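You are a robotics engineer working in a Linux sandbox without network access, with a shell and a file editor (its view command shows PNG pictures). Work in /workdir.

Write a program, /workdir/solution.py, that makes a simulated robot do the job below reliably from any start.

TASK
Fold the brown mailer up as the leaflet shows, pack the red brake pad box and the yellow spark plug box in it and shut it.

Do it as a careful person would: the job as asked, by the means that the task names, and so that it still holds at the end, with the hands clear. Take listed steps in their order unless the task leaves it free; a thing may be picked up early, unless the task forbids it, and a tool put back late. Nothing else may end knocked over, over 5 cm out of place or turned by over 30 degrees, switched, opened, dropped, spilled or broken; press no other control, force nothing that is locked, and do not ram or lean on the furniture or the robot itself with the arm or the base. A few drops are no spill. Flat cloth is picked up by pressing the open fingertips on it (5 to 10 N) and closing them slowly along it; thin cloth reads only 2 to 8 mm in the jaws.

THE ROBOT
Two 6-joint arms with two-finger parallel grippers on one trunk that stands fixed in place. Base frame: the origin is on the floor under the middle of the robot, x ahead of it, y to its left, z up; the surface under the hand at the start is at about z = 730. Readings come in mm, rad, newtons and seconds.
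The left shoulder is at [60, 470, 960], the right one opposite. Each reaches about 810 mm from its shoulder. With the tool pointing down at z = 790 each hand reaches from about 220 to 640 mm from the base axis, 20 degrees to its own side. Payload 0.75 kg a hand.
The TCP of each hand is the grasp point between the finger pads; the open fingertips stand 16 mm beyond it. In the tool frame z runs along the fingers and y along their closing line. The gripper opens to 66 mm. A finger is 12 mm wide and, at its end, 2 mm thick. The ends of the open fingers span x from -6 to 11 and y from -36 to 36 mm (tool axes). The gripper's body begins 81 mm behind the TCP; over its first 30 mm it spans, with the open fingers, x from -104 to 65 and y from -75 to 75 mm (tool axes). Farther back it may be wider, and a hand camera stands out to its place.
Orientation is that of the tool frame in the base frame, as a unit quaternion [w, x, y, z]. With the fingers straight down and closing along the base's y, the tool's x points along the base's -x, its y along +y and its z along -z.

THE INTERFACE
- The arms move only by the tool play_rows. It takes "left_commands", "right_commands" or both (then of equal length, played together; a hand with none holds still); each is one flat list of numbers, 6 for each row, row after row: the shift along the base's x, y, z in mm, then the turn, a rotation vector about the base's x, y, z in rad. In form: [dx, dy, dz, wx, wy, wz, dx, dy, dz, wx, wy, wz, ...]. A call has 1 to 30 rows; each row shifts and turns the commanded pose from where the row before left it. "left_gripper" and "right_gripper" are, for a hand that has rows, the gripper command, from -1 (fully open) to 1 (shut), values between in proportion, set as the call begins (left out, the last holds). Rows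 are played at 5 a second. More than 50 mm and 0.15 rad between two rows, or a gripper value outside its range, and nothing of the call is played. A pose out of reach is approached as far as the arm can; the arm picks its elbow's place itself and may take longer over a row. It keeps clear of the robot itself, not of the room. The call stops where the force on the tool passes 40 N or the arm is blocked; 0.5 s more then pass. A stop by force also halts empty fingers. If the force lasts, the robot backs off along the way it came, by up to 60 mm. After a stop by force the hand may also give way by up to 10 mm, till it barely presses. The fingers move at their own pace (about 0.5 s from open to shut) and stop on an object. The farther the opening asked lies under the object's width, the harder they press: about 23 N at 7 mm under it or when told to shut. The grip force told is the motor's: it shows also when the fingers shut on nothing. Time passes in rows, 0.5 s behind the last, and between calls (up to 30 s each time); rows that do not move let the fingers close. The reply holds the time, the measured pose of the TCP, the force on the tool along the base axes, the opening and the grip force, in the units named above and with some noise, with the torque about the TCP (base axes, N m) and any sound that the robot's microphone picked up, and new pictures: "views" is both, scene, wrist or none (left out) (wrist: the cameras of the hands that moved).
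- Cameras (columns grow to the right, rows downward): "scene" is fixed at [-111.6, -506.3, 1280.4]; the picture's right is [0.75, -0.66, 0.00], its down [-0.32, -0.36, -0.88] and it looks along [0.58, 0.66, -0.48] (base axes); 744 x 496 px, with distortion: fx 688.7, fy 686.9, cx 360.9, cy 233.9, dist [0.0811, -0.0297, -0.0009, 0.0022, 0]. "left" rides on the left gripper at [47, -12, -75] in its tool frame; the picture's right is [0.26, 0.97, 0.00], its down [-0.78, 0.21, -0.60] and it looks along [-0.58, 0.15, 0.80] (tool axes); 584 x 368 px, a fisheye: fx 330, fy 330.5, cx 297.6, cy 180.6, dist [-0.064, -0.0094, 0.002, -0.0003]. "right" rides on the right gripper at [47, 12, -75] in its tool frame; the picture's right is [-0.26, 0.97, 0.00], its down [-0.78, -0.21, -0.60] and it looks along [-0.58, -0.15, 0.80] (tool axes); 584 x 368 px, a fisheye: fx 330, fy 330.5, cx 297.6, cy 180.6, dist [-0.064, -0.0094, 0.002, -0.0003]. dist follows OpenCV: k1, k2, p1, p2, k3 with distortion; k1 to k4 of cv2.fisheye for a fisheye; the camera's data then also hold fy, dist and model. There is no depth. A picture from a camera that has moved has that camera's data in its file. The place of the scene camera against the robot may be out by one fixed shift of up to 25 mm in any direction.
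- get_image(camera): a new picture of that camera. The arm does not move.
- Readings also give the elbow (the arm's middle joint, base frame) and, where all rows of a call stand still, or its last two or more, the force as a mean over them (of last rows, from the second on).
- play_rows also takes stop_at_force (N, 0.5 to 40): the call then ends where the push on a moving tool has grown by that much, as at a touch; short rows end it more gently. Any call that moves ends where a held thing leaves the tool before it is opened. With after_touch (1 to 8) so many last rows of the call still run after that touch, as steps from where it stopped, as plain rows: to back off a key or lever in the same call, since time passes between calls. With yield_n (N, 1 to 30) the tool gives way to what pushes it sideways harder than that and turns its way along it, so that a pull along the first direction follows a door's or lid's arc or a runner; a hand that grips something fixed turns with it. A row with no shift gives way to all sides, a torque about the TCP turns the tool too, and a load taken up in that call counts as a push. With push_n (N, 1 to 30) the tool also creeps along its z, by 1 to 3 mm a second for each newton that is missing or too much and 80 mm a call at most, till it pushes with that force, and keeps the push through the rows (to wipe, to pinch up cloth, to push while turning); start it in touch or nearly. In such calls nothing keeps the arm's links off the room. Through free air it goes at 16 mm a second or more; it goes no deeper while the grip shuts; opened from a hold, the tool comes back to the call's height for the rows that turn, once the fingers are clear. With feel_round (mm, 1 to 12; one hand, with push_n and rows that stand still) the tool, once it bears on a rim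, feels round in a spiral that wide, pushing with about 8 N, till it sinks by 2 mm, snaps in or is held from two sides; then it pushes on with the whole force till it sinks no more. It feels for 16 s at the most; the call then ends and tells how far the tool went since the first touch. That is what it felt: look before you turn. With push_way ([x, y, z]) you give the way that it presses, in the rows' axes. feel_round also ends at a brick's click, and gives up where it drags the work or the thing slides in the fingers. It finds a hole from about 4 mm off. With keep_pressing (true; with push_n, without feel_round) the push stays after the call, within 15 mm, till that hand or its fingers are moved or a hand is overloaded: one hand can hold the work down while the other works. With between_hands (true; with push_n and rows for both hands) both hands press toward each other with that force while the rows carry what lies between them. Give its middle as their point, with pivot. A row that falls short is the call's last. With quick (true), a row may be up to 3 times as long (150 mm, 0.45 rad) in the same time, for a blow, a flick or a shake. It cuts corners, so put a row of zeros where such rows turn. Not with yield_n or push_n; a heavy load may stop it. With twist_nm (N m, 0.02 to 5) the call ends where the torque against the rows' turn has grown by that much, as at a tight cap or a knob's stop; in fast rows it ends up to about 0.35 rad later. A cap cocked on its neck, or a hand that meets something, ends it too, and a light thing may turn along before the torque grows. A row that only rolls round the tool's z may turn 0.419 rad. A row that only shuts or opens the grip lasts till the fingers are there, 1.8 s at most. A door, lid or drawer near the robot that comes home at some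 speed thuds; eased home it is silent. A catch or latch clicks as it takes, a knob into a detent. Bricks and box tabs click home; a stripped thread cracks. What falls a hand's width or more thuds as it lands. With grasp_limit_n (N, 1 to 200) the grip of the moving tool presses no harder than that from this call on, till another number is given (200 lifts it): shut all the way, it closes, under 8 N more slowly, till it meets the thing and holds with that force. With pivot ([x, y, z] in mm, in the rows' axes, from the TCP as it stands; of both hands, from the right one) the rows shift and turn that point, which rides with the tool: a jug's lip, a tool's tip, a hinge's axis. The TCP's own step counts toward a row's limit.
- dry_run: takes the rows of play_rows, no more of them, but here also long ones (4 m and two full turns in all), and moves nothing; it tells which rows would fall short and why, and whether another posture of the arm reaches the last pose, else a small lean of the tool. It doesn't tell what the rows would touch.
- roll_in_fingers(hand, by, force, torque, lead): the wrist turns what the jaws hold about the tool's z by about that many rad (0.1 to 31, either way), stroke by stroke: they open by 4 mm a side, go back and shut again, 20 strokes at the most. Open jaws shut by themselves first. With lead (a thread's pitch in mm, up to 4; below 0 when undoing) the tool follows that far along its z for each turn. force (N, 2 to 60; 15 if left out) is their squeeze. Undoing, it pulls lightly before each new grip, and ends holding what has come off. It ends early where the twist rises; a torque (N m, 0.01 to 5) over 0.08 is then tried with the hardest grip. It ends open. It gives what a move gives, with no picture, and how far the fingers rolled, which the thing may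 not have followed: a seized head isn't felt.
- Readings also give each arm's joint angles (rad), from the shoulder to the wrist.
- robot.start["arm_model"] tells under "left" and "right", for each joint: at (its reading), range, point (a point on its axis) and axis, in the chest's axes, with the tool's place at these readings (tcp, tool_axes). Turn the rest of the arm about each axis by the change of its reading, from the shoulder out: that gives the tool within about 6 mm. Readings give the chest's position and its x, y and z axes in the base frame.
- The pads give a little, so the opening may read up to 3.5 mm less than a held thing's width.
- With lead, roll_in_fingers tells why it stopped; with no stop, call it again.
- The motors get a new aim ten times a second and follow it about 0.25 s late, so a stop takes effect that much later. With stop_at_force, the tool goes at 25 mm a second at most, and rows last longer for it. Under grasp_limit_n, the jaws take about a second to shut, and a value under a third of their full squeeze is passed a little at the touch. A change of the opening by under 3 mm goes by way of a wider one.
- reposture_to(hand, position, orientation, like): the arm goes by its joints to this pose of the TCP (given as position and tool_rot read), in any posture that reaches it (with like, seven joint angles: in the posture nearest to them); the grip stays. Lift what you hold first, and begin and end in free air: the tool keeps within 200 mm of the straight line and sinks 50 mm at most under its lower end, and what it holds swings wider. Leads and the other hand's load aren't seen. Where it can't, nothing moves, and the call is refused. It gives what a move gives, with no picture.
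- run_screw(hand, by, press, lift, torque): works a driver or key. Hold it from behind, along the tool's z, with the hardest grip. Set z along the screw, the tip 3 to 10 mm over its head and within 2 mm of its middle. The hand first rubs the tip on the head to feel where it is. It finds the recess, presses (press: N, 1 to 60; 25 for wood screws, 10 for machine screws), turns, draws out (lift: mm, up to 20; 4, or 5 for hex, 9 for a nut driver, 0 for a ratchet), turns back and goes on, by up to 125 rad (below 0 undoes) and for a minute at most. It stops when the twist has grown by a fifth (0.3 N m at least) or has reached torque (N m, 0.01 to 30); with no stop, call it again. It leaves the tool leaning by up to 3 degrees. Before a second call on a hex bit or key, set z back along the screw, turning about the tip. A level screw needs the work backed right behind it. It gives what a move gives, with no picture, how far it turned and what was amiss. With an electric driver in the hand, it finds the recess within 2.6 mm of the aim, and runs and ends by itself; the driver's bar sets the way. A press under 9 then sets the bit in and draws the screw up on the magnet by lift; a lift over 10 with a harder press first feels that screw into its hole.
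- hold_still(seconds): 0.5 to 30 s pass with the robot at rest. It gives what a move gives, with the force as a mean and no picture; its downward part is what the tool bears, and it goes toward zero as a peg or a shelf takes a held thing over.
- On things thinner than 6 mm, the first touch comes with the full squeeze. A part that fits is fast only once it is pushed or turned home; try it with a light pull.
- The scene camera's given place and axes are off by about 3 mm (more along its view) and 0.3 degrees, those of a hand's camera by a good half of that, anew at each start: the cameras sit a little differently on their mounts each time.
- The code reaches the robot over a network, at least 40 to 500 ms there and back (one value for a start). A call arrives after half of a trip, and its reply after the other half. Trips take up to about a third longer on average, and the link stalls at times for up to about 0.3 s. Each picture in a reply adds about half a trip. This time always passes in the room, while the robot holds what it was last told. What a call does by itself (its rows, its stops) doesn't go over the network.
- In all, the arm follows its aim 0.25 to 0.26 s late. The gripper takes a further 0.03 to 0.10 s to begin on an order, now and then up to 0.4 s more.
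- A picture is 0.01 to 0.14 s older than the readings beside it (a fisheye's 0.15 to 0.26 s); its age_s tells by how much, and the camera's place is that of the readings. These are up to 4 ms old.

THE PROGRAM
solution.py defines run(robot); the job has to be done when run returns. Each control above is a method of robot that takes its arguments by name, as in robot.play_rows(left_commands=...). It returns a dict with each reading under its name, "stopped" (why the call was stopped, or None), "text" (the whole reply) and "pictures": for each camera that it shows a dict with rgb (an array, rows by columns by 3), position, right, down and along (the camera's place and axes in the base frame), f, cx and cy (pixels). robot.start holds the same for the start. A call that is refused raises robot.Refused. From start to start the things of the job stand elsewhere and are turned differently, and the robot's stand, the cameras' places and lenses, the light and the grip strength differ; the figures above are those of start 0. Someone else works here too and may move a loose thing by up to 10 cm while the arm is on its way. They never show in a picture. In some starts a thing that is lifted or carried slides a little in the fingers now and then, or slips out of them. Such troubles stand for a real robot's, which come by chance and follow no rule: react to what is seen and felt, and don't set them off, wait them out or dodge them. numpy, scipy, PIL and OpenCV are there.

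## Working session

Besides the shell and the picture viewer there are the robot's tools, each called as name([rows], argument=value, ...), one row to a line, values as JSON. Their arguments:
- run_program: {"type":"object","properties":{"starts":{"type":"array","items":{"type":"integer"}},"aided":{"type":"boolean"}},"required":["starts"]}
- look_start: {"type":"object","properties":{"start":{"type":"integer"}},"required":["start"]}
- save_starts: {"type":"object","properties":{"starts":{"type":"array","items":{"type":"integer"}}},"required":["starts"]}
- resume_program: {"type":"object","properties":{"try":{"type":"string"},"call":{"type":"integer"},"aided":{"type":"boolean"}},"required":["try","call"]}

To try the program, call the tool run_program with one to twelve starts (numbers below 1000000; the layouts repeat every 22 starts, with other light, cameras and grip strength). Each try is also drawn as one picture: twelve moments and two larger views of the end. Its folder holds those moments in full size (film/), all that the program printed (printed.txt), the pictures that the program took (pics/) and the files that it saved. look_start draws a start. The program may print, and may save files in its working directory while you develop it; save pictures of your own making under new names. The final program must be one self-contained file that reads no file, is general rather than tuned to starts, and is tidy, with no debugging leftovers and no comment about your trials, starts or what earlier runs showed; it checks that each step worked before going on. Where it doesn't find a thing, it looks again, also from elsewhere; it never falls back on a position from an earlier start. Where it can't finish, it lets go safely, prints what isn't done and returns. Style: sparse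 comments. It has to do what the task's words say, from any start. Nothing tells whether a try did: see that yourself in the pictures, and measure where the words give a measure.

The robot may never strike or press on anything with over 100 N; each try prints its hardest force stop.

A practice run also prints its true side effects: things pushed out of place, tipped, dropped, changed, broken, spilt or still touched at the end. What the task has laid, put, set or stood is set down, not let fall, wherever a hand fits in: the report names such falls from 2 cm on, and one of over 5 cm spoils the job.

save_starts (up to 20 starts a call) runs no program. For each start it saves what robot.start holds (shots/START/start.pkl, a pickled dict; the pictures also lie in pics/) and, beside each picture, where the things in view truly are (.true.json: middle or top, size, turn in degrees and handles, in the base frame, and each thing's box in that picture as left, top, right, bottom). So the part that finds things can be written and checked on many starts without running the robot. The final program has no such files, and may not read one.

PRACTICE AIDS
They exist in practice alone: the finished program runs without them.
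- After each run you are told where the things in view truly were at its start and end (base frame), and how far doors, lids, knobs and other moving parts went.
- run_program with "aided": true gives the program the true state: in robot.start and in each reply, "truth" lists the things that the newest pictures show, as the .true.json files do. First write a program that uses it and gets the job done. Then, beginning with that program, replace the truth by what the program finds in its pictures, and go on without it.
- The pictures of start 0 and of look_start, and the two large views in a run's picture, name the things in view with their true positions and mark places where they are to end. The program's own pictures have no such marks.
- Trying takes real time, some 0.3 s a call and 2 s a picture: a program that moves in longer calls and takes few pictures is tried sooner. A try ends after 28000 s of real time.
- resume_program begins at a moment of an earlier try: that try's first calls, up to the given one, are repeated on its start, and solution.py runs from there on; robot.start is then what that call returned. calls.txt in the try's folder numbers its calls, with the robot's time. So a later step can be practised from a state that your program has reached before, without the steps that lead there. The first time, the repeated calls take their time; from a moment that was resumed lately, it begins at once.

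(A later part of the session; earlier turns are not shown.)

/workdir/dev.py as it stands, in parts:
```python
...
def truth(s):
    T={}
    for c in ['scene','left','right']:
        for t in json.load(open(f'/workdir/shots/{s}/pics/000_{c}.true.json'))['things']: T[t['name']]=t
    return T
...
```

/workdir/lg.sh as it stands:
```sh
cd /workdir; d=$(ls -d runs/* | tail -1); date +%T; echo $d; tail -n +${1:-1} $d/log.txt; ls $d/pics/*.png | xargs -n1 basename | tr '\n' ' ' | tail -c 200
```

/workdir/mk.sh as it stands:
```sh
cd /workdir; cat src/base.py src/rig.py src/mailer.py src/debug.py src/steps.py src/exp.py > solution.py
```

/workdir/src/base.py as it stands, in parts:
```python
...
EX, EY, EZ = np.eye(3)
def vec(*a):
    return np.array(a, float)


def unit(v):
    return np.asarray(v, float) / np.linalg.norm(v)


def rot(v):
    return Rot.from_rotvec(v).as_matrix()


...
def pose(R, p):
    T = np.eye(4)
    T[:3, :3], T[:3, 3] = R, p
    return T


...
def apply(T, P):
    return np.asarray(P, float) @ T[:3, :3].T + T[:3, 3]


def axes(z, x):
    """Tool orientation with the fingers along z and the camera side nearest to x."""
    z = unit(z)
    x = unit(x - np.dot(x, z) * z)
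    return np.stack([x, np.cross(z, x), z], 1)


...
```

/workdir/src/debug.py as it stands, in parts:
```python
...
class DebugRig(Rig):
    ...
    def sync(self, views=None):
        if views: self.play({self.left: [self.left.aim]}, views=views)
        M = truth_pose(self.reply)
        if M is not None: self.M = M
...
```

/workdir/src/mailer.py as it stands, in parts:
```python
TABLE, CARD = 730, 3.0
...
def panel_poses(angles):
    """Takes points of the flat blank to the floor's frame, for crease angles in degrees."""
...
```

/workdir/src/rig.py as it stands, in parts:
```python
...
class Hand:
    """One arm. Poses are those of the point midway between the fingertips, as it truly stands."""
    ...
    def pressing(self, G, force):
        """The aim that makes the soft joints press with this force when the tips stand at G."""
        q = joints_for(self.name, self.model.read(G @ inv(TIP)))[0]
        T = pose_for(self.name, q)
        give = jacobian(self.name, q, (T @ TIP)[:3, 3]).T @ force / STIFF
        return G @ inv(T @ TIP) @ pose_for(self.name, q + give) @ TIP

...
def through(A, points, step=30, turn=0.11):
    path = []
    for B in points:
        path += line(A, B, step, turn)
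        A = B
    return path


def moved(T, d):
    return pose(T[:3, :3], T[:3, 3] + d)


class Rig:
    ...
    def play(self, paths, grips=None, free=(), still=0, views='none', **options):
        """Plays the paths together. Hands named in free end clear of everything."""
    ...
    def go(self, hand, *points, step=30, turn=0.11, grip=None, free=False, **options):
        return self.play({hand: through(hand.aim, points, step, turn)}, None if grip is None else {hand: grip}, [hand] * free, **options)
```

```bash
cd /workdir && sh lg.sh 3
```

```text
17:47:58
runs/021_start4
3 hold r [-29.8 -49.7 8.8] d[0 0 0] F[ -3 -10 3] o60 g0 | l [172.2 138.9 8.7] d[ 2 -1 3] F[-9 5 4] o40 g0  M306,24,731 -98 t0
4 hold r [-29.8 -50.2 2.9] d[ 4 8 12] F[-1 -3 12] o60 g0 | l [170.2 138.7 1.7] d[ 2 -1 4] F[ 1 0 11] o40 g0  M306,24,731 -98 t0
5 butt l [163.8 132.6 1.9] d[ 7 10 2] F[-9 7 4] o40 g0  M307,23,731 -100 t0
6 butt l [137.9 125.2 3.9] d[3 5 0] F[ 3 0 -4] o40 g1  M314,18,731 -104 t0
7 crack l [134.5 120.8 5.8] d[-1 2 -6] F[13 -7 -7] o40 g0  M314,18,731 -104 t0
8 crack l [131.6 121.3 17.1] d[-3 2 -7] F[13 -8 -7] o40 g0  M314,18,731 -104 t0
9 crack l [128.7 119.9 33.4] d[-2 2 -7] F[13 -6 -7] o40 g0  M314,18,731 -104 t0
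10 crack l [114.6 118.1 65.4] d[-2 2 -7] F[13 -7 -5] o40 g0  M314,18,731 -104 t0
000_left.png 000_right.png 000_scene.png 004_left.png 004_right.png 004_scene.png 012_left.png 012_scene.png 
```

```bash
cd /workdir && python3 - <<'E'
import sys; sys.path.insert(0,'/workdir')
from dev import *
for s in range(22):
    T=truth(s); m=T['brown mailer']
    o=sorted([(t['centre'][1],t['centre'][0],n[:9]) for n,t in T.items() if 'mailer' not in n and 'centre' in t],reverse=True)[:3]
    print(s,[int(v) for v in m['centre'][:2]],int(m['yaw']+90),' '.join('%s(%d,%d)'%(n,x,y) for y,x,n in o))
E
cat > src/steps.py <<'E'


def grip_for(opening):
    return 1 - opening / 33


def lean(u, v):
    """The way up the fingers, leaning by these angles (degrees) toward u and v."""
    return unit((np.tan(np.radians(u)), np.tan(np.radians(v)), 1))


def finger(M, tip, shaft, other, opening, flip):
    """The pose that puts one fingertip at tip; the other finger lies toward other. All in the frame M."""
    z = -unit(shaft)
    y = unit(other - np.dot(other, z) * z)
    return M @ pose(np.stack([np.cross(flip * y, z), flip * y, z], 1), tip + y * (opening / 2 + 0.5))


def on_panel(name, point, angles):
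    return apply(panel_poses(angles)[name], point)


def heading(degrees):
    return rot(np.radians(degrees) * EZ) @ EX


def resting(M, point, toward, tilt, flip):
    """Both fingertips on the card, the hand leaning toward a heading; flip 1 has the camera on the lower side."""
    t = np.radians(tilt)
    shaft = np.sin(t) * heading(toward) + np.cos(t) * EZ
    return M @ pose(axes(-shaft, flip * heading(toward)), (*point, CARD + 4.5 * np.sin(t)))


def press(rig, hand, T, force, opening=60):
    rig.go(hand, moved(T, 25 * EZ), grip=grip_for(opening), free=True)
    rig.go(hand, moved(T, 7 * EZ), step=8, free=True)
    hand.rest = T
    return rig.go(hand, T, hand.pressing(T, -force * EZ), step=3)


def unpress(rig, hand, height=60):
    rig.go(hand, hand.rest, moved(hand.rest, 10 * EZ), step=4)
    rig.go(hand, moved(hand.rest, height * EZ), free=True)
E
cat > src/exp.py <<'E'


START, STATE = 4, None
def job(rig):
    L, R = rig.hands
    rig.tag = 'hold'
    L.watch = 1
    def W(p, t=18, o=40, roll=0, f=(0, 0, 0)):
        return L.pressing(finger(rig.M, vec(*p), lean(0, t), rot(-lean(0, t) * np.radians(roll)) @ -EY, o, -1), rig.M[:3, :3] @ f)
    H = resting(rig.M, (150, -20), -115, 20, 1)
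    rig.play({R: through(R.aim, [moved(H, 100 * EZ)]), L: through(L.aim, [W((170, 170, 150))])}, {R: grip_for(60), L: grip_for(40)}, free=[L, R])
    press(rig, R, H, 15)
    rig.sync('both')
    rig.go(L, W((170, 142, 25)), free=True)
    rig.go(L, W((170, 139, 6)), step=8, free=True)
    rig.go(L, W((170, 138, 1)), W((170, 138, 1), f=(0, 0, -2)), step=3)
    rig.tag = 'butt'
    rig.go(L, W((170, 130, 1), f=(0, -.7, -2)), step=3)
    rig.go(L, W((170, 131.5, 1), f=(0, -3, -1)), step=4)
    rig.tag = 'crack'
    def A(a, t, push, r=50, n=1):
        c, s = np.cos(np.radians(a)), np.sin(np.radians(a))
        m = 91 * .025 * (a + 10) / 2 / r
        return W(on_panel('left wing', (170, 81.5 + r, n), {'left wing': a}), t, f=(0, -push * c - m * s, -push * s + m * c))
    rig.go(L, A(0, 18, 3), A(5, 18, 3), A(10, 18, 3), step=4)
    rig.go(L, A(15, 18, 3), A(20, 18, 3), A(30, 18, 2.5), step=4)
    rig.go(L, A(40, 30, 1.5), A(45, 45, 0, 42, 0), step=6)
    rig.tag = 'fold'
    rig.go(L, *[A(a, 50, 0, 40, 0) for a in (60, 75, 90, 105)], step=10, views='both')
    for t in (0, 5, 10, 15, 30, 60, 120):
        rig.tag = 'dwell %d' % t
        while t > 0:
            rig.robot.hold_still(seconds=min(t, 30)); t -= 30
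        rig.go(L, *[A(a, 50, 0, 40, 0) for a in (85, 65, 40)], step=20)
        rig.go(L, *[A(a, 50, 0, 40, 0) for a in (65, 85, 105)], step=20)
E
sh mk.sh
```

```text
0 [326, 69] -1 red brake(545,-132) blue jet (342,-197) yellow sp(529,-232)
1 [354, 38] 33 yellow sp(564,-140) blue jet (323,-163) red brake(487,-222)
2 [372, 30] -3 red brake(545,-171) blue jet (396,-232) yellow sp(484,-243)
3 [323, -30] 23 red brake(560,-139) yellow sp(463,-170) blue jet (287,-232)
4 [306, 24] -8 red brake(545,-137) blue jet (324,-230) yellow sp(524,-251)
5 [373, 16] -9 yellow sp(513,-260) red brake(581,-272) round ora(455,-350)
6 [251, 7] 11 red brake(499,-248) blue jet (234,-252) yellow sp(364,-260)
7 [352, 57] -16 red brake(576,-151) blue jet (262,-205) yellow sp(377,-223)
8 [373, 20] 23 red brake(546,-182) yellow sp(381,-216)
9 [350, 63] -4 red brake(478,-182) yellow sp(553,-260) round ora(405,-300)
10 [343, 77] -21 yellow sp(483,-154) blue jet (381,-159) red brake(505,-266)
11 [355, 57] -7 red brake(532,-159) blue jet (299,-221) yellow sp(492,-270)
12 [328, -27] 3 red brake(493,-239) yellow sp(530,-318)
13 [335, 69] 12 blue jet (260,-138) red brake(509,-175) yellow sp(380,-236)
14 [358, -12] 5 red brake(581,-228) yellow sp(470,-263) blue jet (333,-276)
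15 [378, 48] 19 blue jet (299,-159) red brake(554,-180) yellow sp(462,-198)
16 [353, 85] 12 red brake(458,-177) blue jet (325,-185) yellow sp(553,-247)
17 [315, 51] 17 blue jet (268,-165) yellow sp(386,-218) red brake(520,-258)
18 [366, 47] 15 yellow sp(547,-140) blue jet (284,-192) red brake(520,-260)
19 [292, -18] -18 yellow sp(346,-253) red brake(461,-256)
20 [345, 72] -19 yellow sp(537,-140) blue jet (272,-208) red brake(519,-231)
21 [309, 44] 7 red brake(522,-159) yellow sp(503,-260) round ora(405,-300)
```

run_program(starts=[4], aided=true)

```text
start 4: the program ran to its end; ended at 297 s after 38 calls; force stops 0; side effects: mailer lid is still touched; picture: runs/022_start4/film.png
truly, at the start (base frame, mm): brown mailer middle [306.0, 24.0, 731.0], turned -98.0 degrees; red brake pad box middle [545.0, -137.0, 741.0], turned 14.0 degrees; brown mailer inside top [310.0, 24.0, 733.0], turned -98.0 degrees; yellow spark plug box middle [524.0, -251.0, 741.0], turned 76.0 degrees; round orange lens middle [405.0, -300.0, 754.0], turned -90.0 degrees; round orange lens middle [305.0, -300.0, 754.0], turned -90.0 degrees; chrome reflector bowl middle [370.0, -385.0, 741.0], turned -90.0 degrees; blue jet kit box middle [324.0, -230.0, 739.0], turned -90.0 degrees; large white bulb middle [280.0, -417.0, 757.0], turned -90.0 degrees; brown mailer left outer wall middle [324.0, 146.0, 731.0], turned to -0.0 degrees (shut 90.0, open 0.0); brown mailer left back ear middle [400.0, 124.0, 731.0], turned to 0.0 degrees (shut 90.0, open 0.0); brown mailer back wall middle [386.0, 13.0, 731.0], turned to -0.0 degrees (shut 90.0, open 0.0); black lamp housing middle [485.0, -435.0, 744.0], turned -90.0 degrees; brown mailer left wall top middle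 [328.0, 178.0, 731.0], turned to -0.0 degrees (shut 90.0, open 0.0); red reflector button middle [360.0, -457.0, 737.0], turned -90.0 degrees; brown mailer left front ear middle [244.0, 147.0, 731.0], turned to -0.0 degrees (shut 90.0, open 0.0)
truly, at the end (base frame, mm): brown mailer middle [305.0, 23.0, 732.0], turned -99.0 degrees; red brake pad box middle [545.0, -137.0, 741.0], turned 14.0 degrees; brown mailer inside top [309.0, 22.0, 733.0], turned -99.0 degrees; yellow spark plug box middle [524.0, -251.0, 741.0], turned 76.0 degrees; brown mailer lid middle [463.0, -1.0, 731.0], turned to 0.1 degrees (shut 90.0, open 0.0); brown mailer back wall middle [385.0, 11.0, 731.0], turned to -0.1 degrees (shut 90.0, open 0.0); brown mailer left lid wing middle [479.0, 100.0, 735.0], turned to 8.4 degrees (shut 90.0, open 0.0); brown mailer right lid wing middle [447.0, -103.0, 732.0], turned to 0.4 degrees (shut 90.0, open 0.0); brown mailer tuck flap middle [537.0, -13.0, 732.0], turned to 0.1 degrees (shut 90.0, open 0.0); brown mailer right back ear middle [366.0, -100.0, 732.0], turned to 0.2 degrees (shut 90.0, open 0.0); brown mailer left back ear middle [400.0, 122.0, 732.0], turned to 0.1 degrees (shut 90.0, open 0.0); brown mailer right outer wall middle [286.0, -98.0, 731.0], turned to 0.0 degrees (shut 90.0, open 0.0); brown mailer left outer wall middle [324.0, 144.0, 732.0], turned to -0.0 degrees (shut 90.0, open 0.0); brown mailer right wall top middle [281.0, -130.0, 731.0], turned to -0.0 degrees (shut 90.0, open 0.0); brown mailer left wall top middle [329.0, 176.0, 732.0], turned to 0.0 degrees (shut 90.0, open 0.0); brown mailer left inner wall middle [334.0, 207.0, 731.0], turned to 0.0 degrees (shut 90.0, open 0.0)
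truly, parts that move: brown mailer left outer wall turns from 90 (shut) to 0 (open) degrees: -0 at the start, -0 to -0 on the way, -0 at the end; brown mailer left back ear turns from 90 (shut) to 0 (open) degrees: 0 at the start, 0 to 0.1 on the way, 0.1 at the end; brown mailer back wall turns from 90 (shut) to 0 (open) degrees: -0 at the start, -0.1 to -0 on the way, -0.1 at the end; brown mailer left wall top turns from 90 (shut) to 0 (open) degrees: -0 at the start, -0 to -0 on the way, 0 at the end; brown mailer left front ear turns from 90 (shut) to 0 (open) degrees: -0 at the start, -0 to -0 on the way, -0 at the end; brown mailer lid turns from 90 (shut) to 0 (open) degrees: -0 at the start, -0 to 0.1 on the way, 0.1 at the end; brown mailer right lid wing turns from 90 (shut) to 0 (open) degrees: 0 at the start, 0 to 0.4 on the way, 0.4 at the end; brown mailer tuck flap turns from 90 (shut) to 0 (open) degrees: -0 at the start, -0 to 0.1 on the way, 0.1 at the end
```

```bash
cd /workdir && sh lg.sh 3
```

```text
18:01:56
runs/022_start4
3 hold r [150.8 -21. 11.2] d[ 0 -1 0] F[-5 -9 3] o60 g0  M306,24,731 -98 t0
4 hold r [150.1 -19.5 5. ] d[11 17 29] F[ 1 2 18] o60 g0  M305,23,732 -98 t0
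5 hold l [170.1 170.4 145.5] d[-1 -1 -5] F[15 -6 -1] o40 g0  M305,23,732 -98 t0
6 hold l [167.4 139.3 25.5] d[-3 -3 0] F[-11 5 4] o40 g0  M305,23,732 -98 t0
7 hold l [171.1 139.7 5.7] d[1 1 0] F[-11 5 4] o40 g0  M305,23,732 -98 t0
8 hold l [171.1 138.5 1.5] d[ 3 -2 4] F[ 4 -2 9] o40 g0  M305,23,732 -98 t0
9 butt l [172.1 135.7 1.9] d[6 9 3] F[-14 10 8] o40 g1  M305,23,732 -98 t0
10 butt l [172.4 132.1 2.2] d[14 23 -1] F[ 1 6 -2] o41 g4  M305,23,732 -99 t0
11 crack l [169.7 132.2 5.6] d[11 25 -8] F[ 0 5 -6] o41 g3  M305,23,732 -99 t0 lw=3
12 crack l [169.3 127.8 22. ] d[10 23 -7] F[ 1 5 -5] o41 g2  M305,23,732 -99 t0 lw=21
13 crack l [167.3 105.7 34.8] d[1 1 0] F[ 3 -1 2] o40 g0  M305,23,732 -99 t0 lw=8
14 fold l [156.4 53.2 44.5] d[-2 -1 0] F[-11 5 4] o40 g0  M305,23,732 -99 t0 lw=8
15 dwell 0 l [168.7 109.1 30.7] d[1 2 0] F[ 1 -1 2] o40 g0  M305,23,732 -99 t0 lw=8
16 dwell 0 l [156.3 53.9 43.1] d[-2 0 -1] F[-10 4 5] o40 g0  M305,23,732 -99 t0 lw=8
17 dwell 5 l [168.8 106.4 31.3] d[1 0 0] F[ 1 -1 4] o40 g0  M305,23,732 -99 t0 lw=8
18 dwell 5 l [156.1 53.3 43.1] d[-2 -1 -1] F[-10 5 4] o40 g0  M305,23,732 -99 t0 lw=8
19 dwell 10 l [168.5 108.1 31.4] d[1 1 0] F[2 0 2] o40 g0  M305,23,732 -99 t0 lw=8
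20 dwell 10 l [156.5 53. 43.7] d[-2 -1 -1] F[-11 5 4] o40 g0  M305,23,732 -99 t0 lw=8
21 dwell 15 l [168.1 109.1 31.3] d[1 2 0] F[ 2 -1 3] o40 g0  M305,23,732 -99 t0 lw=8
22 dwell 15 l [158.7 52.9 42.3] d[ 1 -1 -2] F[-10 5 4] o40 g0  M305,23,732 -99 t0 lw=8
23 dwell 30 l [167.9 108.4 29.4] d[ 0 2 -2] F[ 2 -1 2] o40 g0  M305,23,732 -99 t0 lw=8
24 dwell 30 l [156.6 53. 43.2] d[-2 -1 -1] F[-10 5 4] o40 g0  M305,23,732 -99 t0 lw=8
25 dwell 60 l [169.4 107.3 30.6] d[1 1 0] F[ 2 -1 3] o40 g0  M305,23,732 -99 t0 lw=8
26 dwell 60 l [157.7 53.4 43.5] d[-1 -1 -1] F[-10 5 4] o40 g0  M305,23,732 -99 t0 lw=8
27 dwell 120 l [169.4 108.3 31.1] d[1 2 0] F[ 0 -1 3] o40 g0  M305,23,732 -99 t0 lw=8
28 dwell 120 l [158.2 54.1 42.5] d[ 0 0 -2] F[-9 4 4] o40 g0  M305,23,732 -99 t0 lw=8
000_left.png 000_right.png 000_scene.png 006_left.png 006_scene.png 017_left.png 017_scene.png 
```

```bash
cd /workdir
cat > src/exp.py <<'E'


START, STATE = 4, ('022_start4', 13)
def job(rig):
    L, R = rig.hands
    def W(p, t=18, o=40, roll=0, f=(0, 0, 0)):
        return L.pressing(finger(rig.M, vec(*p), lean(0, t), rot(-lean(0, t) * np.radians(roll)) @ -EY, o, -1), rig.M[:3, :3] @ f)
    def A(a, t, push, r=50, n=1):
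        c, s = np.cos(np.radians(a)), np.sin(np.radians(a))
        m = 91 * .025 * (a + 10) / 2 / r
        return W(on_panel('left wing', (170, 81.5 + r, n), {'left wing': a}), t, f=(0, -push * c - m * s, -push * s + m * c))
    rig.go(L, W((170, 142, 25), 45), free=True)
    rig.go(L, W((170, 140, 2), 45), W((170, 138, 2), 45, f=(0, 0, -1)), step=6)
    rig.go(L, W((170, 120, 2), 45, f=(0, -1, -1)), step=6)
    rig.tag = 'fold'
    rig.go(L, *[A(a, 45, 0, 38, 0) for a in (15, 30, 45, 60, 75, 90, 105)], step=10, views='both')
    for t in (0, 5, 10, 15, 30, 60, 120):
        rig.tag = 'dwell %d' % t
        while t > 0:
            rig.robot.hold_still(seconds=min(t, 30)); t -= 30
        rig.go(L, *[A(a, 45, 0, 38, 0) for a in (85, 65, 35)], step=20)
        rig.go(L, *[A(a, 45, 0, 38, 0) for a in (65, 85, 105)], step=20)
E
sh mk.sh; cat runs/022_start4/calls.txt | head -16 | cut -c1-100
```

```text
1 2.9 s play_rows
2 4.3 s play_rows
3 5.7 s play_rows
4 9.5 s play_rows
5 10.5 s play_rows
6 12.5 s play_rows
7 14.0 s play_rows
8 15.5 s play_rows
9 17.3 s play_rows
10 19.2 s play_rows
11 21.0 s play_rows
12 23.1 s play_rows
13 25.1 s play_rows
14 27.5 s play_rows
15 29.3 s play_rows
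16 30.9 s play_rows
```

resume_program(try="022_start4", call=13, aided=true)

```text
start 4: the program ran to its end; ended at 303 s after 28 calls; force stops 0; side effects: mailer lid is still touched; picture: runs/023_start4/film.png
truly, at the start (base frame, mm): brown mailer middle [306.0, 24.0, 731.0], turned -98.0 degrees; red brake pad box middle [545.0, -137.0, 741.0], turned 14.0 degrees; brown mailer inside top [310.0, 24.0, 733.0], turned -98.0 degrees; yellow spark plug box middle [524.0, -251.0, 741.0], turned 76.0 degrees; round orange lens middle [405.0, -300.0, 754.0], turned -90.0 degrees; round orange lens middle [305.0, -300.0, 754.0], turned -90.0 degrees; chrome reflector bowl middle [370.0, -385.0, 741.0], turned -90.0 degrees; blue jet kit box middle [324.0, -230.0, 739.0], turned -90.0 degrees; large white bulb middle [280.0, -417.0, 757.0], turned -90.0 degrees; brown mailer left outer wall middle [324.0, 146.0, 731.0], turned to -0.0 degrees (shut 90.0, open 0.0); brown mailer left back ear middle [400.0, 124.0, 731.0], turned to 0.0 degrees (shut 90.0, open 0.0); brown mailer back wall middle [386.0, 13.0, 731.0], turned to -0.0 degrees (shut 90.0, open 0.0); black lamp housing middle [485.0, -435.0, 744.0], turned -90.0 degrees; brown mailer left wall top middle [328.0, 178.0, 731.0], turned to -0.0 degrees (shut 90.0, open 0.0); red reflector button middle [360.0, -457.0, 737.0], turned -90.0 degrees; brown mailer left front ear middle [244.0, 147.0, 731.0], turned to -0.0 degrees (shut 90.0, open 0.0)
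truly, at the end (base frame, mm): brown mailer middle [305.0, 23.0, 732.0], turned -99.0 degrees; red brake pad box middle [545.0, -137.0, 741.0], turned 14.0 degrees; brown mailer inside top [309.0, 22.0, 733.0], turned -99.0 degrees; yellow spark plug box middle [524.0, -251.0, 741.0], turned 76.0 degrees; brown mailer lid middle [463.0, -1.0, 731.0], turned to 0.1 degrees (shut 90.0, open 0.0); brown mailer back wall middle [385.0, 11.0, 731.0], turned to -0.1 degrees (shut 90.0, open 0.0); brown mailer left lid wing middle [478.0, 95.0, 746.0], turned to 44.2 degrees (shut 90.0, open 0.0); brown mailer right lid wing middle [447.0, -103.0, 732.0], turned to 0.4 degrees (shut 90.0, open 0.0); brown mailer tuck flap middle [537.0, -13.0, 732.0], turned to 0.1 degrees (shut 90.0, open 0.0); brown mailer right back ear middle [366.0, -100.0, 732.0], turned to 0.2 degrees (shut 90.0, open 0.0); brown mailer left back ear middle [400.0, 122.0, 732.0], turned to 0.1 degrees (shut 90.0, open 0.0); brown mailer right outer wall middle [286.0, -98.0, 731.0], turned to 0.0 degrees (shut 90.0, open 0.0); brown mailer left outer wall middle [324.0, 144.0, 732.0], turned to -0.0 degrees (shut 90.0, open 0.0); brown mailer right wall top middle [281.0, -130.0, 731.0], turned to -0.0 degrees (shut 90.0, open 0.0); brown mailer left wall top middle [329.0, 176.0, 732.0], turned to 0.0 degrees (shut 90.0, open 0.0); brown mailer right inner wall middle [276.0, -161.0, 731.0], turned to 0.0 degrees (shut 90.0, open 0.0)
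truly, parts that move: brown mailer left outer wall turns from 90 (shut) to 0 (open) degrees: -0 at the start, -0 to -0 on the way, -0 at the end; brown mailer left back ear turns from 90 (shut) to 0 (open) degrees: 0 at the start, 0 to 0.1 on the way, 0.1 at the end; brown mailer back wall turns from 90 (shut) to 0 (open) degrees: -0 at the start, -0.1 to -0 on the way, -0.1 at the end; brown mailer left wall top turns from 90 (shut) to 0 (open) degrees: -0 at the start, -0 to -0 on the way, 0 at the end; brown mailer left front ear turns from 90 (shut) to 0 (open) degrees: -0 at the start, -0 to -0 on the way, -0 at the end; brown mailer lid turns from 90 (shut) to 0 (open) degrees: -0 at the start, -0 to 0.1 on the way, 0.1 at the end; brown mailer right lid wing turns from 90 (shut) to 0 (open) degrees: 0 at the start, 0 to 0.4 on the way, 0.4 at the end; brown mailer tuck flap turns from 90 (shut) to 0 (open) degrees: -0 at the start, -0 to 0.1 on the way, 0.1 at the end
```

```bash
cd /workdir && sh lg.sh 1
```

```text
18:13:05
runs/023_start4
14  l [168.6 145.7 20.9] d[ 1 2 -4] F[12 -3 -8] o40 g0  M305,23,732 -99 t0 lw=8
15  l [166.4 139.2 3.5] d[ 0 -2 4] F[-9 4 4] o40 g0  M305,23,732 -99 t0 lw=8
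16  l [164.7 118.5 3.8] d[0 2 3] F[-10 4 4] o40 g1  M305,23,732 -99 t0 lw=16
17 fold l [156.7 51.4 45.9] d[ 0 -1 3] F[-10 5 4] o40 g0  M305,23,732 -99 t0 lw=71
18 dwell 0 l [166.7 105.1 30.6] d[-1 -3 4] F[2 0 4] o40 g0  M305,23,732 -99 t0 lw=40
19 dwell 0 l [154.5 49.2 47.5] d[-3 -4 5] F[-9 5 3] o40 g0  M305,23,732 -99 t0 lw=44
20 dwell 5 l [166.3 105.2 30.8] d[-1 -3 4] F[ 2 -1 3] o40 g0  M305,23,732 -99 t0 lw=40
21 dwell 5 l [152.7 50.1 46.2] d[-5 -3 4] F[-11 5 3] o40 g0  M305,23,732 -99 t0 lw=44
22 dwell 10 l [168.9 104.8 30. ] d[ 1 -3 4] F[ 1 -1 4] o40 g0  M305,23,732 -99 t0 lw=39
23 dwell 10 l [154.2 49.9 45.2] d[-3 -3 3] F[-11 7 4] o40 g0  M305,23,732 -99 t0 lw=44
24 dwell 15 l [166. 104.7 30.5] d[-2 -3 4] F[2 0 3] o40 g0  M305,23,732 -99 t0 lw=40
25 dwell 15 l [154. 48.5 46.3] d[-4 -4 4] F[-10 6 4] o40 g0  M305,23,732 -99 t0 lw=44
26 dwell 30 l [166.7 105. 29. ] d[-1 -3 3] F[ 5 -1 2] o40 g0  M305,23,732 -99 t0 lw=38
27 dwell 30 l [153.9 49. 46.8] d[-4 -4 4] F[-11 6 5] o40 g0  M305,23,732 -99 t0 lw=44
28 dwell 60 l [167.4 105.2 30.6] d[-1 -2 4] F[2 0 4] o40 g0  M305,23,732 -99 t0 lw=40
29 dwell 60 l [153.9 48.7 46. ] d[-4 -4 3] F[-10 6 4] o40 g0  M305,23,732 -99 t0 lw=44
30 dwell 120 l [167.3 103.3 30.4] d[-1 -4 4] F[ 1 -2 3] o40 g0  M305,23,732 -99 t0 lw=40
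31 dwell 120 l [154.4 47.9 46.3] d[-3 -5 4] F[-10 5 4] o40 g0  M305,23,732 -99 t0 lw=44
022_left.png 022_scene.png 
```

```bash
cd /workdir && cat > src/exp.py <<'E'


START, STATE = 4, ('023_start4', 16)
def job(rig):
    L, R = rig.hands
    def W(p, t=18, o=40, roll=0, f=(0, 0, 0)):
        return L.pressing(finger(rig.M, vec(*p), lean(0, t), rot(-lean(0, t) * np.radians(roll)) @ -EY, o, -1), rig.M[:3, :3] @ f)
    def A(a):
        return W(on_panel('left wing', (170, 81.5 + 36, 0), {'left wing': a}), 45)
    rig.tag = 'fold'
    rig.go(L, *[A(a) for a in (15, 30, 45, 60)], step=10)
    rig.go(L, *[A(a) for a in (75, 90)], step=10)
    rig.go(L, A(105), step=10)
    for t in (0, 5, 10, 15, 30, 60, 120):
        rig.tag = 'dwell %d' % t
        while t > 0:
            rig.robot.hold_still(seconds=min(t, 30)); t -= 30
        rig.go(L, *[A(a) for a in (85, 65, 35)], step=20)
        rig.go(L, *[A(a) for a in (65, 85, 105)], step=20)
E
sh mk.sh; head -4 runs/023_start4/calls.txt
```

```text
1 2.9 s play_rows
2 4.3 s play_rows
3 5.7 s play_rows
4 9.5 s play_rows
```

resume_program(try="023_start4", call=16, aided=true)

```text
start 4: the program ran to its end; ended at 301 s after 27 calls; force stops 0; side effects: mailer lid is still touched; mailer left dust is still touched; picture: runs/024_start4/film.png
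truly, at the start (base frame, mm): brown mailer middle [306.0, 24.0, 731.0], turned -98.0 degrees; red brake pad box middle [545.0, -137.0, 741.0], turned 14.0 degrees; brown mailer inside top [310.0, 24.0, 733.0], turned -98.0 degrees; yellow spark plug box middle [524.0, -251.0, 741.0], turned 76.0 degrees; round orange lens middle [405.0, -300.0, 754.0], turned -90.0 degrees; round orange lens middle [305.0, -300.0, 754.0], turned -90.0 degrees; chrome reflector bowl middle [370.0, -385.0, 741.0], turned -90.0 degrees; blue jet kit box middle [324.0, -230.0, 739.0], turned -90.0 degrees; large white bulb middle [280.0, -417.0, 757.0], turned -90.0 degrees; brown mailer left outer wall middle [324.0, 146.0, 731.0], turned to -0.0 degrees (shut 90.0, open 0.0); brown mailer left back ear middle [400.0, 124.0, 731.0], turned to 0.0 degrees (shut 90.0, open 0.0); brown mailer back wall middle [386.0, 13.0, 731.0], turned to -0.0 degrees (shut 90.0, open 0.0); black lamp housing middle [485.0, -435.0, 744.0], turned -90.0 degrees; brown mailer left wall top middle [328.0, 178.0, 731.0], turned to -0.0 degrees (shut 90.0, open 0.0); red reflector button middle [360.0, -457.0, 737.0], turned -90.0 degrees; brown mailer left front ear middle [244.0, 147.0, 731.0], turned to -0.0 degrees (shut 90.0, open 0.0)
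truly, at the end (base frame, mm): brown mailer middle [305.0, 23.0, 732.0], turned -99.0 degrees; red brake pad box middle [545.0, -137.0, 741.0], turned 14.0 degrees; brown mailer inside top [309.0, 22.0, 733.0], turned -99.0 degrees; yellow spark plug box middle [524.0, -251.0, 741.0], turned 76.0 degrees; brown mailer lid middle [463.0, -2.0, 731.0], turned to 0.1 degrees (shut 90.0, open 0.0); brown mailer left lid wing middle [475.0, 76.0, 752.0], turned to 99.4 degrees (shut 90.0, open 0.0); brown mailer back wall middle [385.0, 10.0, 731.0], turned to -0.1 degrees (shut 90.0, open 0.0); brown mailer right lid wing middle [447.0, -104.0, 732.0], turned to 0.4 degrees (shut 90.0, open 0.0); brown mailer tuck flap middle [537.0, -14.0, 732.0], turned to 0.1 degrees (shut 90.0, open 0.0); brown mailer right back ear middle [366.0, -100.0, 732.0], turned to 0.2 degrees (shut 90.0, open 0.0); brown mailer left back ear middle [401.0, 122.0, 732.0], turned to 0.1 degrees (shut 90.0, open 0.0); brown mailer right outer wall middle [286.0, -98.0, 732.0], turned to 0.0 degrees (shut 90.0, open 0.0); brown mailer left outer wall middle [324.0, 144.0, 732.0], turned to -0.0 degrees (shut 90.0, open 0.0); brown mailer right wall top middle [281.0, -130.0, 732.0], turned to -0.0 degrees (shut 90.0, open 0.0); brown mailer left wall top middle [329.0, 176.0, 732.0], turned to 0.0 degrees (shut 90.0, open 0.0); brown mailer left inner wall middle [334.0, 207.0, 732.0], turned to 0.0 degrees (shut 90.0, open 0.0)
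truly, parts that move: brown mailer left outer wall turns from 90 (shut) to 0 (open) degrees: -0 at the start, -0 to -0 on the way, -0 at the end; brown mailer left back ear turns from 90 (shut) to 0 (open) degrees: 0 at the start, 0 to 0.1 on the way, 0.1 at the end; brown mailer back wall turns from 90 (shut) to 0 (open) degrees: -0 at the start, -0.1 to -0 on the way, -0.1 at the end; brown mailer left wall top turns from 90 (shut) to 0 (open) degrees: -0 at the start, -0 to -0 on the way, 0 at the end; brown mailer left front ear turns from 90 (shut) to 0 (open) degrees: -0 at the start, -0 to -0 on the way, -0 at the end; brown mailer lid turns from 90 (shut) to 0 (open) degrees: 0 at the start, 0 to 0.1 on the way, 0.1 at the end; brown mailer left lid wing turns from 90 (shut) to 0 (open) degrees: 8.3 at the start, 8.3 to 103.5 on the way, 99.4 at the end; brown mailer right lid wing turns from 90 (shut) to 0 (open) degrees: 0.2 at the start, 0.2 to 0.4 on the way, 0.4 at the end
```

```bash
cd /workdir && sh lg.sh 1 | sed 's/ M3.*t0//'
```

```text
18:24:36
runs/024_start4
17 fold l [165.9 106.5 25.3] d[-2 4 -7] F[ 0 2 -9] o40 g1  lw=47
18 fold l [168.2 90.8 33.1] d[ 0 6 -5] F[-4 5 1] o40 g1  lw=79
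19 fold l [170. 80.2 38.4] d[1 5 2] F[-10 7 3] o40 g1  lw=97
20 dwell 0 l [167.1 113.1 23.8] d[-1 0 3] F[ 4 -1 3] o40 g0  lw=48
21 dwell 0 l [168. 79.4 39.3] d[-1 4 2] F[-12 6 4] o40 g0  lw=99
22 dwell 5 l [171.1 112.7 25.3] d[ 3 -1 4] F[3 0 3] o40 g0  lw=57
23 dwell 5 l [169.8 78.6 39.5] d[1 4 3] F[-12 6 4] o40 g0  lw=100
24 dwell 10 l [169.4 112. 25.6] d[ 1 -1 5] F[2 0 4] o40 g0  lw=60
25 dwell 10 l [169.9 78.1 39.7] d[1 3 3] F[-11 6 4] o40 g0  lw=101
26 dwell 15 l [170.3 113.9 24.6] d[2 1 4] F[ 3 -1 3] o40 g0  lw=60
27 dwell 15 l [169.2 78. 39. ] d[1 3 2] F[-11 7 4] o40 g0  lw=101
28 dwell 30 l [169.9 114.2 25.2] d[2 1 4] F[3 0 3] o40 g0  lw=60
29 dwell 30 l [169.2 78.7 39.3] d[1 4 2] F[-9 6 4] o40 g1  lw=100
30 dwell 60 l [168.3 112.6 24.7] d[ 0 -1 4] F[ 4 -1 1] o40 g0  lw=61
31 dwell 60 l [168.3 77.3 39.3] d[0 2 2] F[-11 7 3] o40 g0  lw=101
32 dwell 120 l [170.2 114.5 24.4] d[2 1 3] F[2 0 2] o40 g0  lw=61
33 dwell 120 l [169.3 79.5 37.9] d[1 4 1] F[-11 6 4] o40 g0  lw=99ls: cannot access 'runs/024_start4/pics/*.png': No such file or directory
basename: missing operand
Try 'basename --help' for more information.
```

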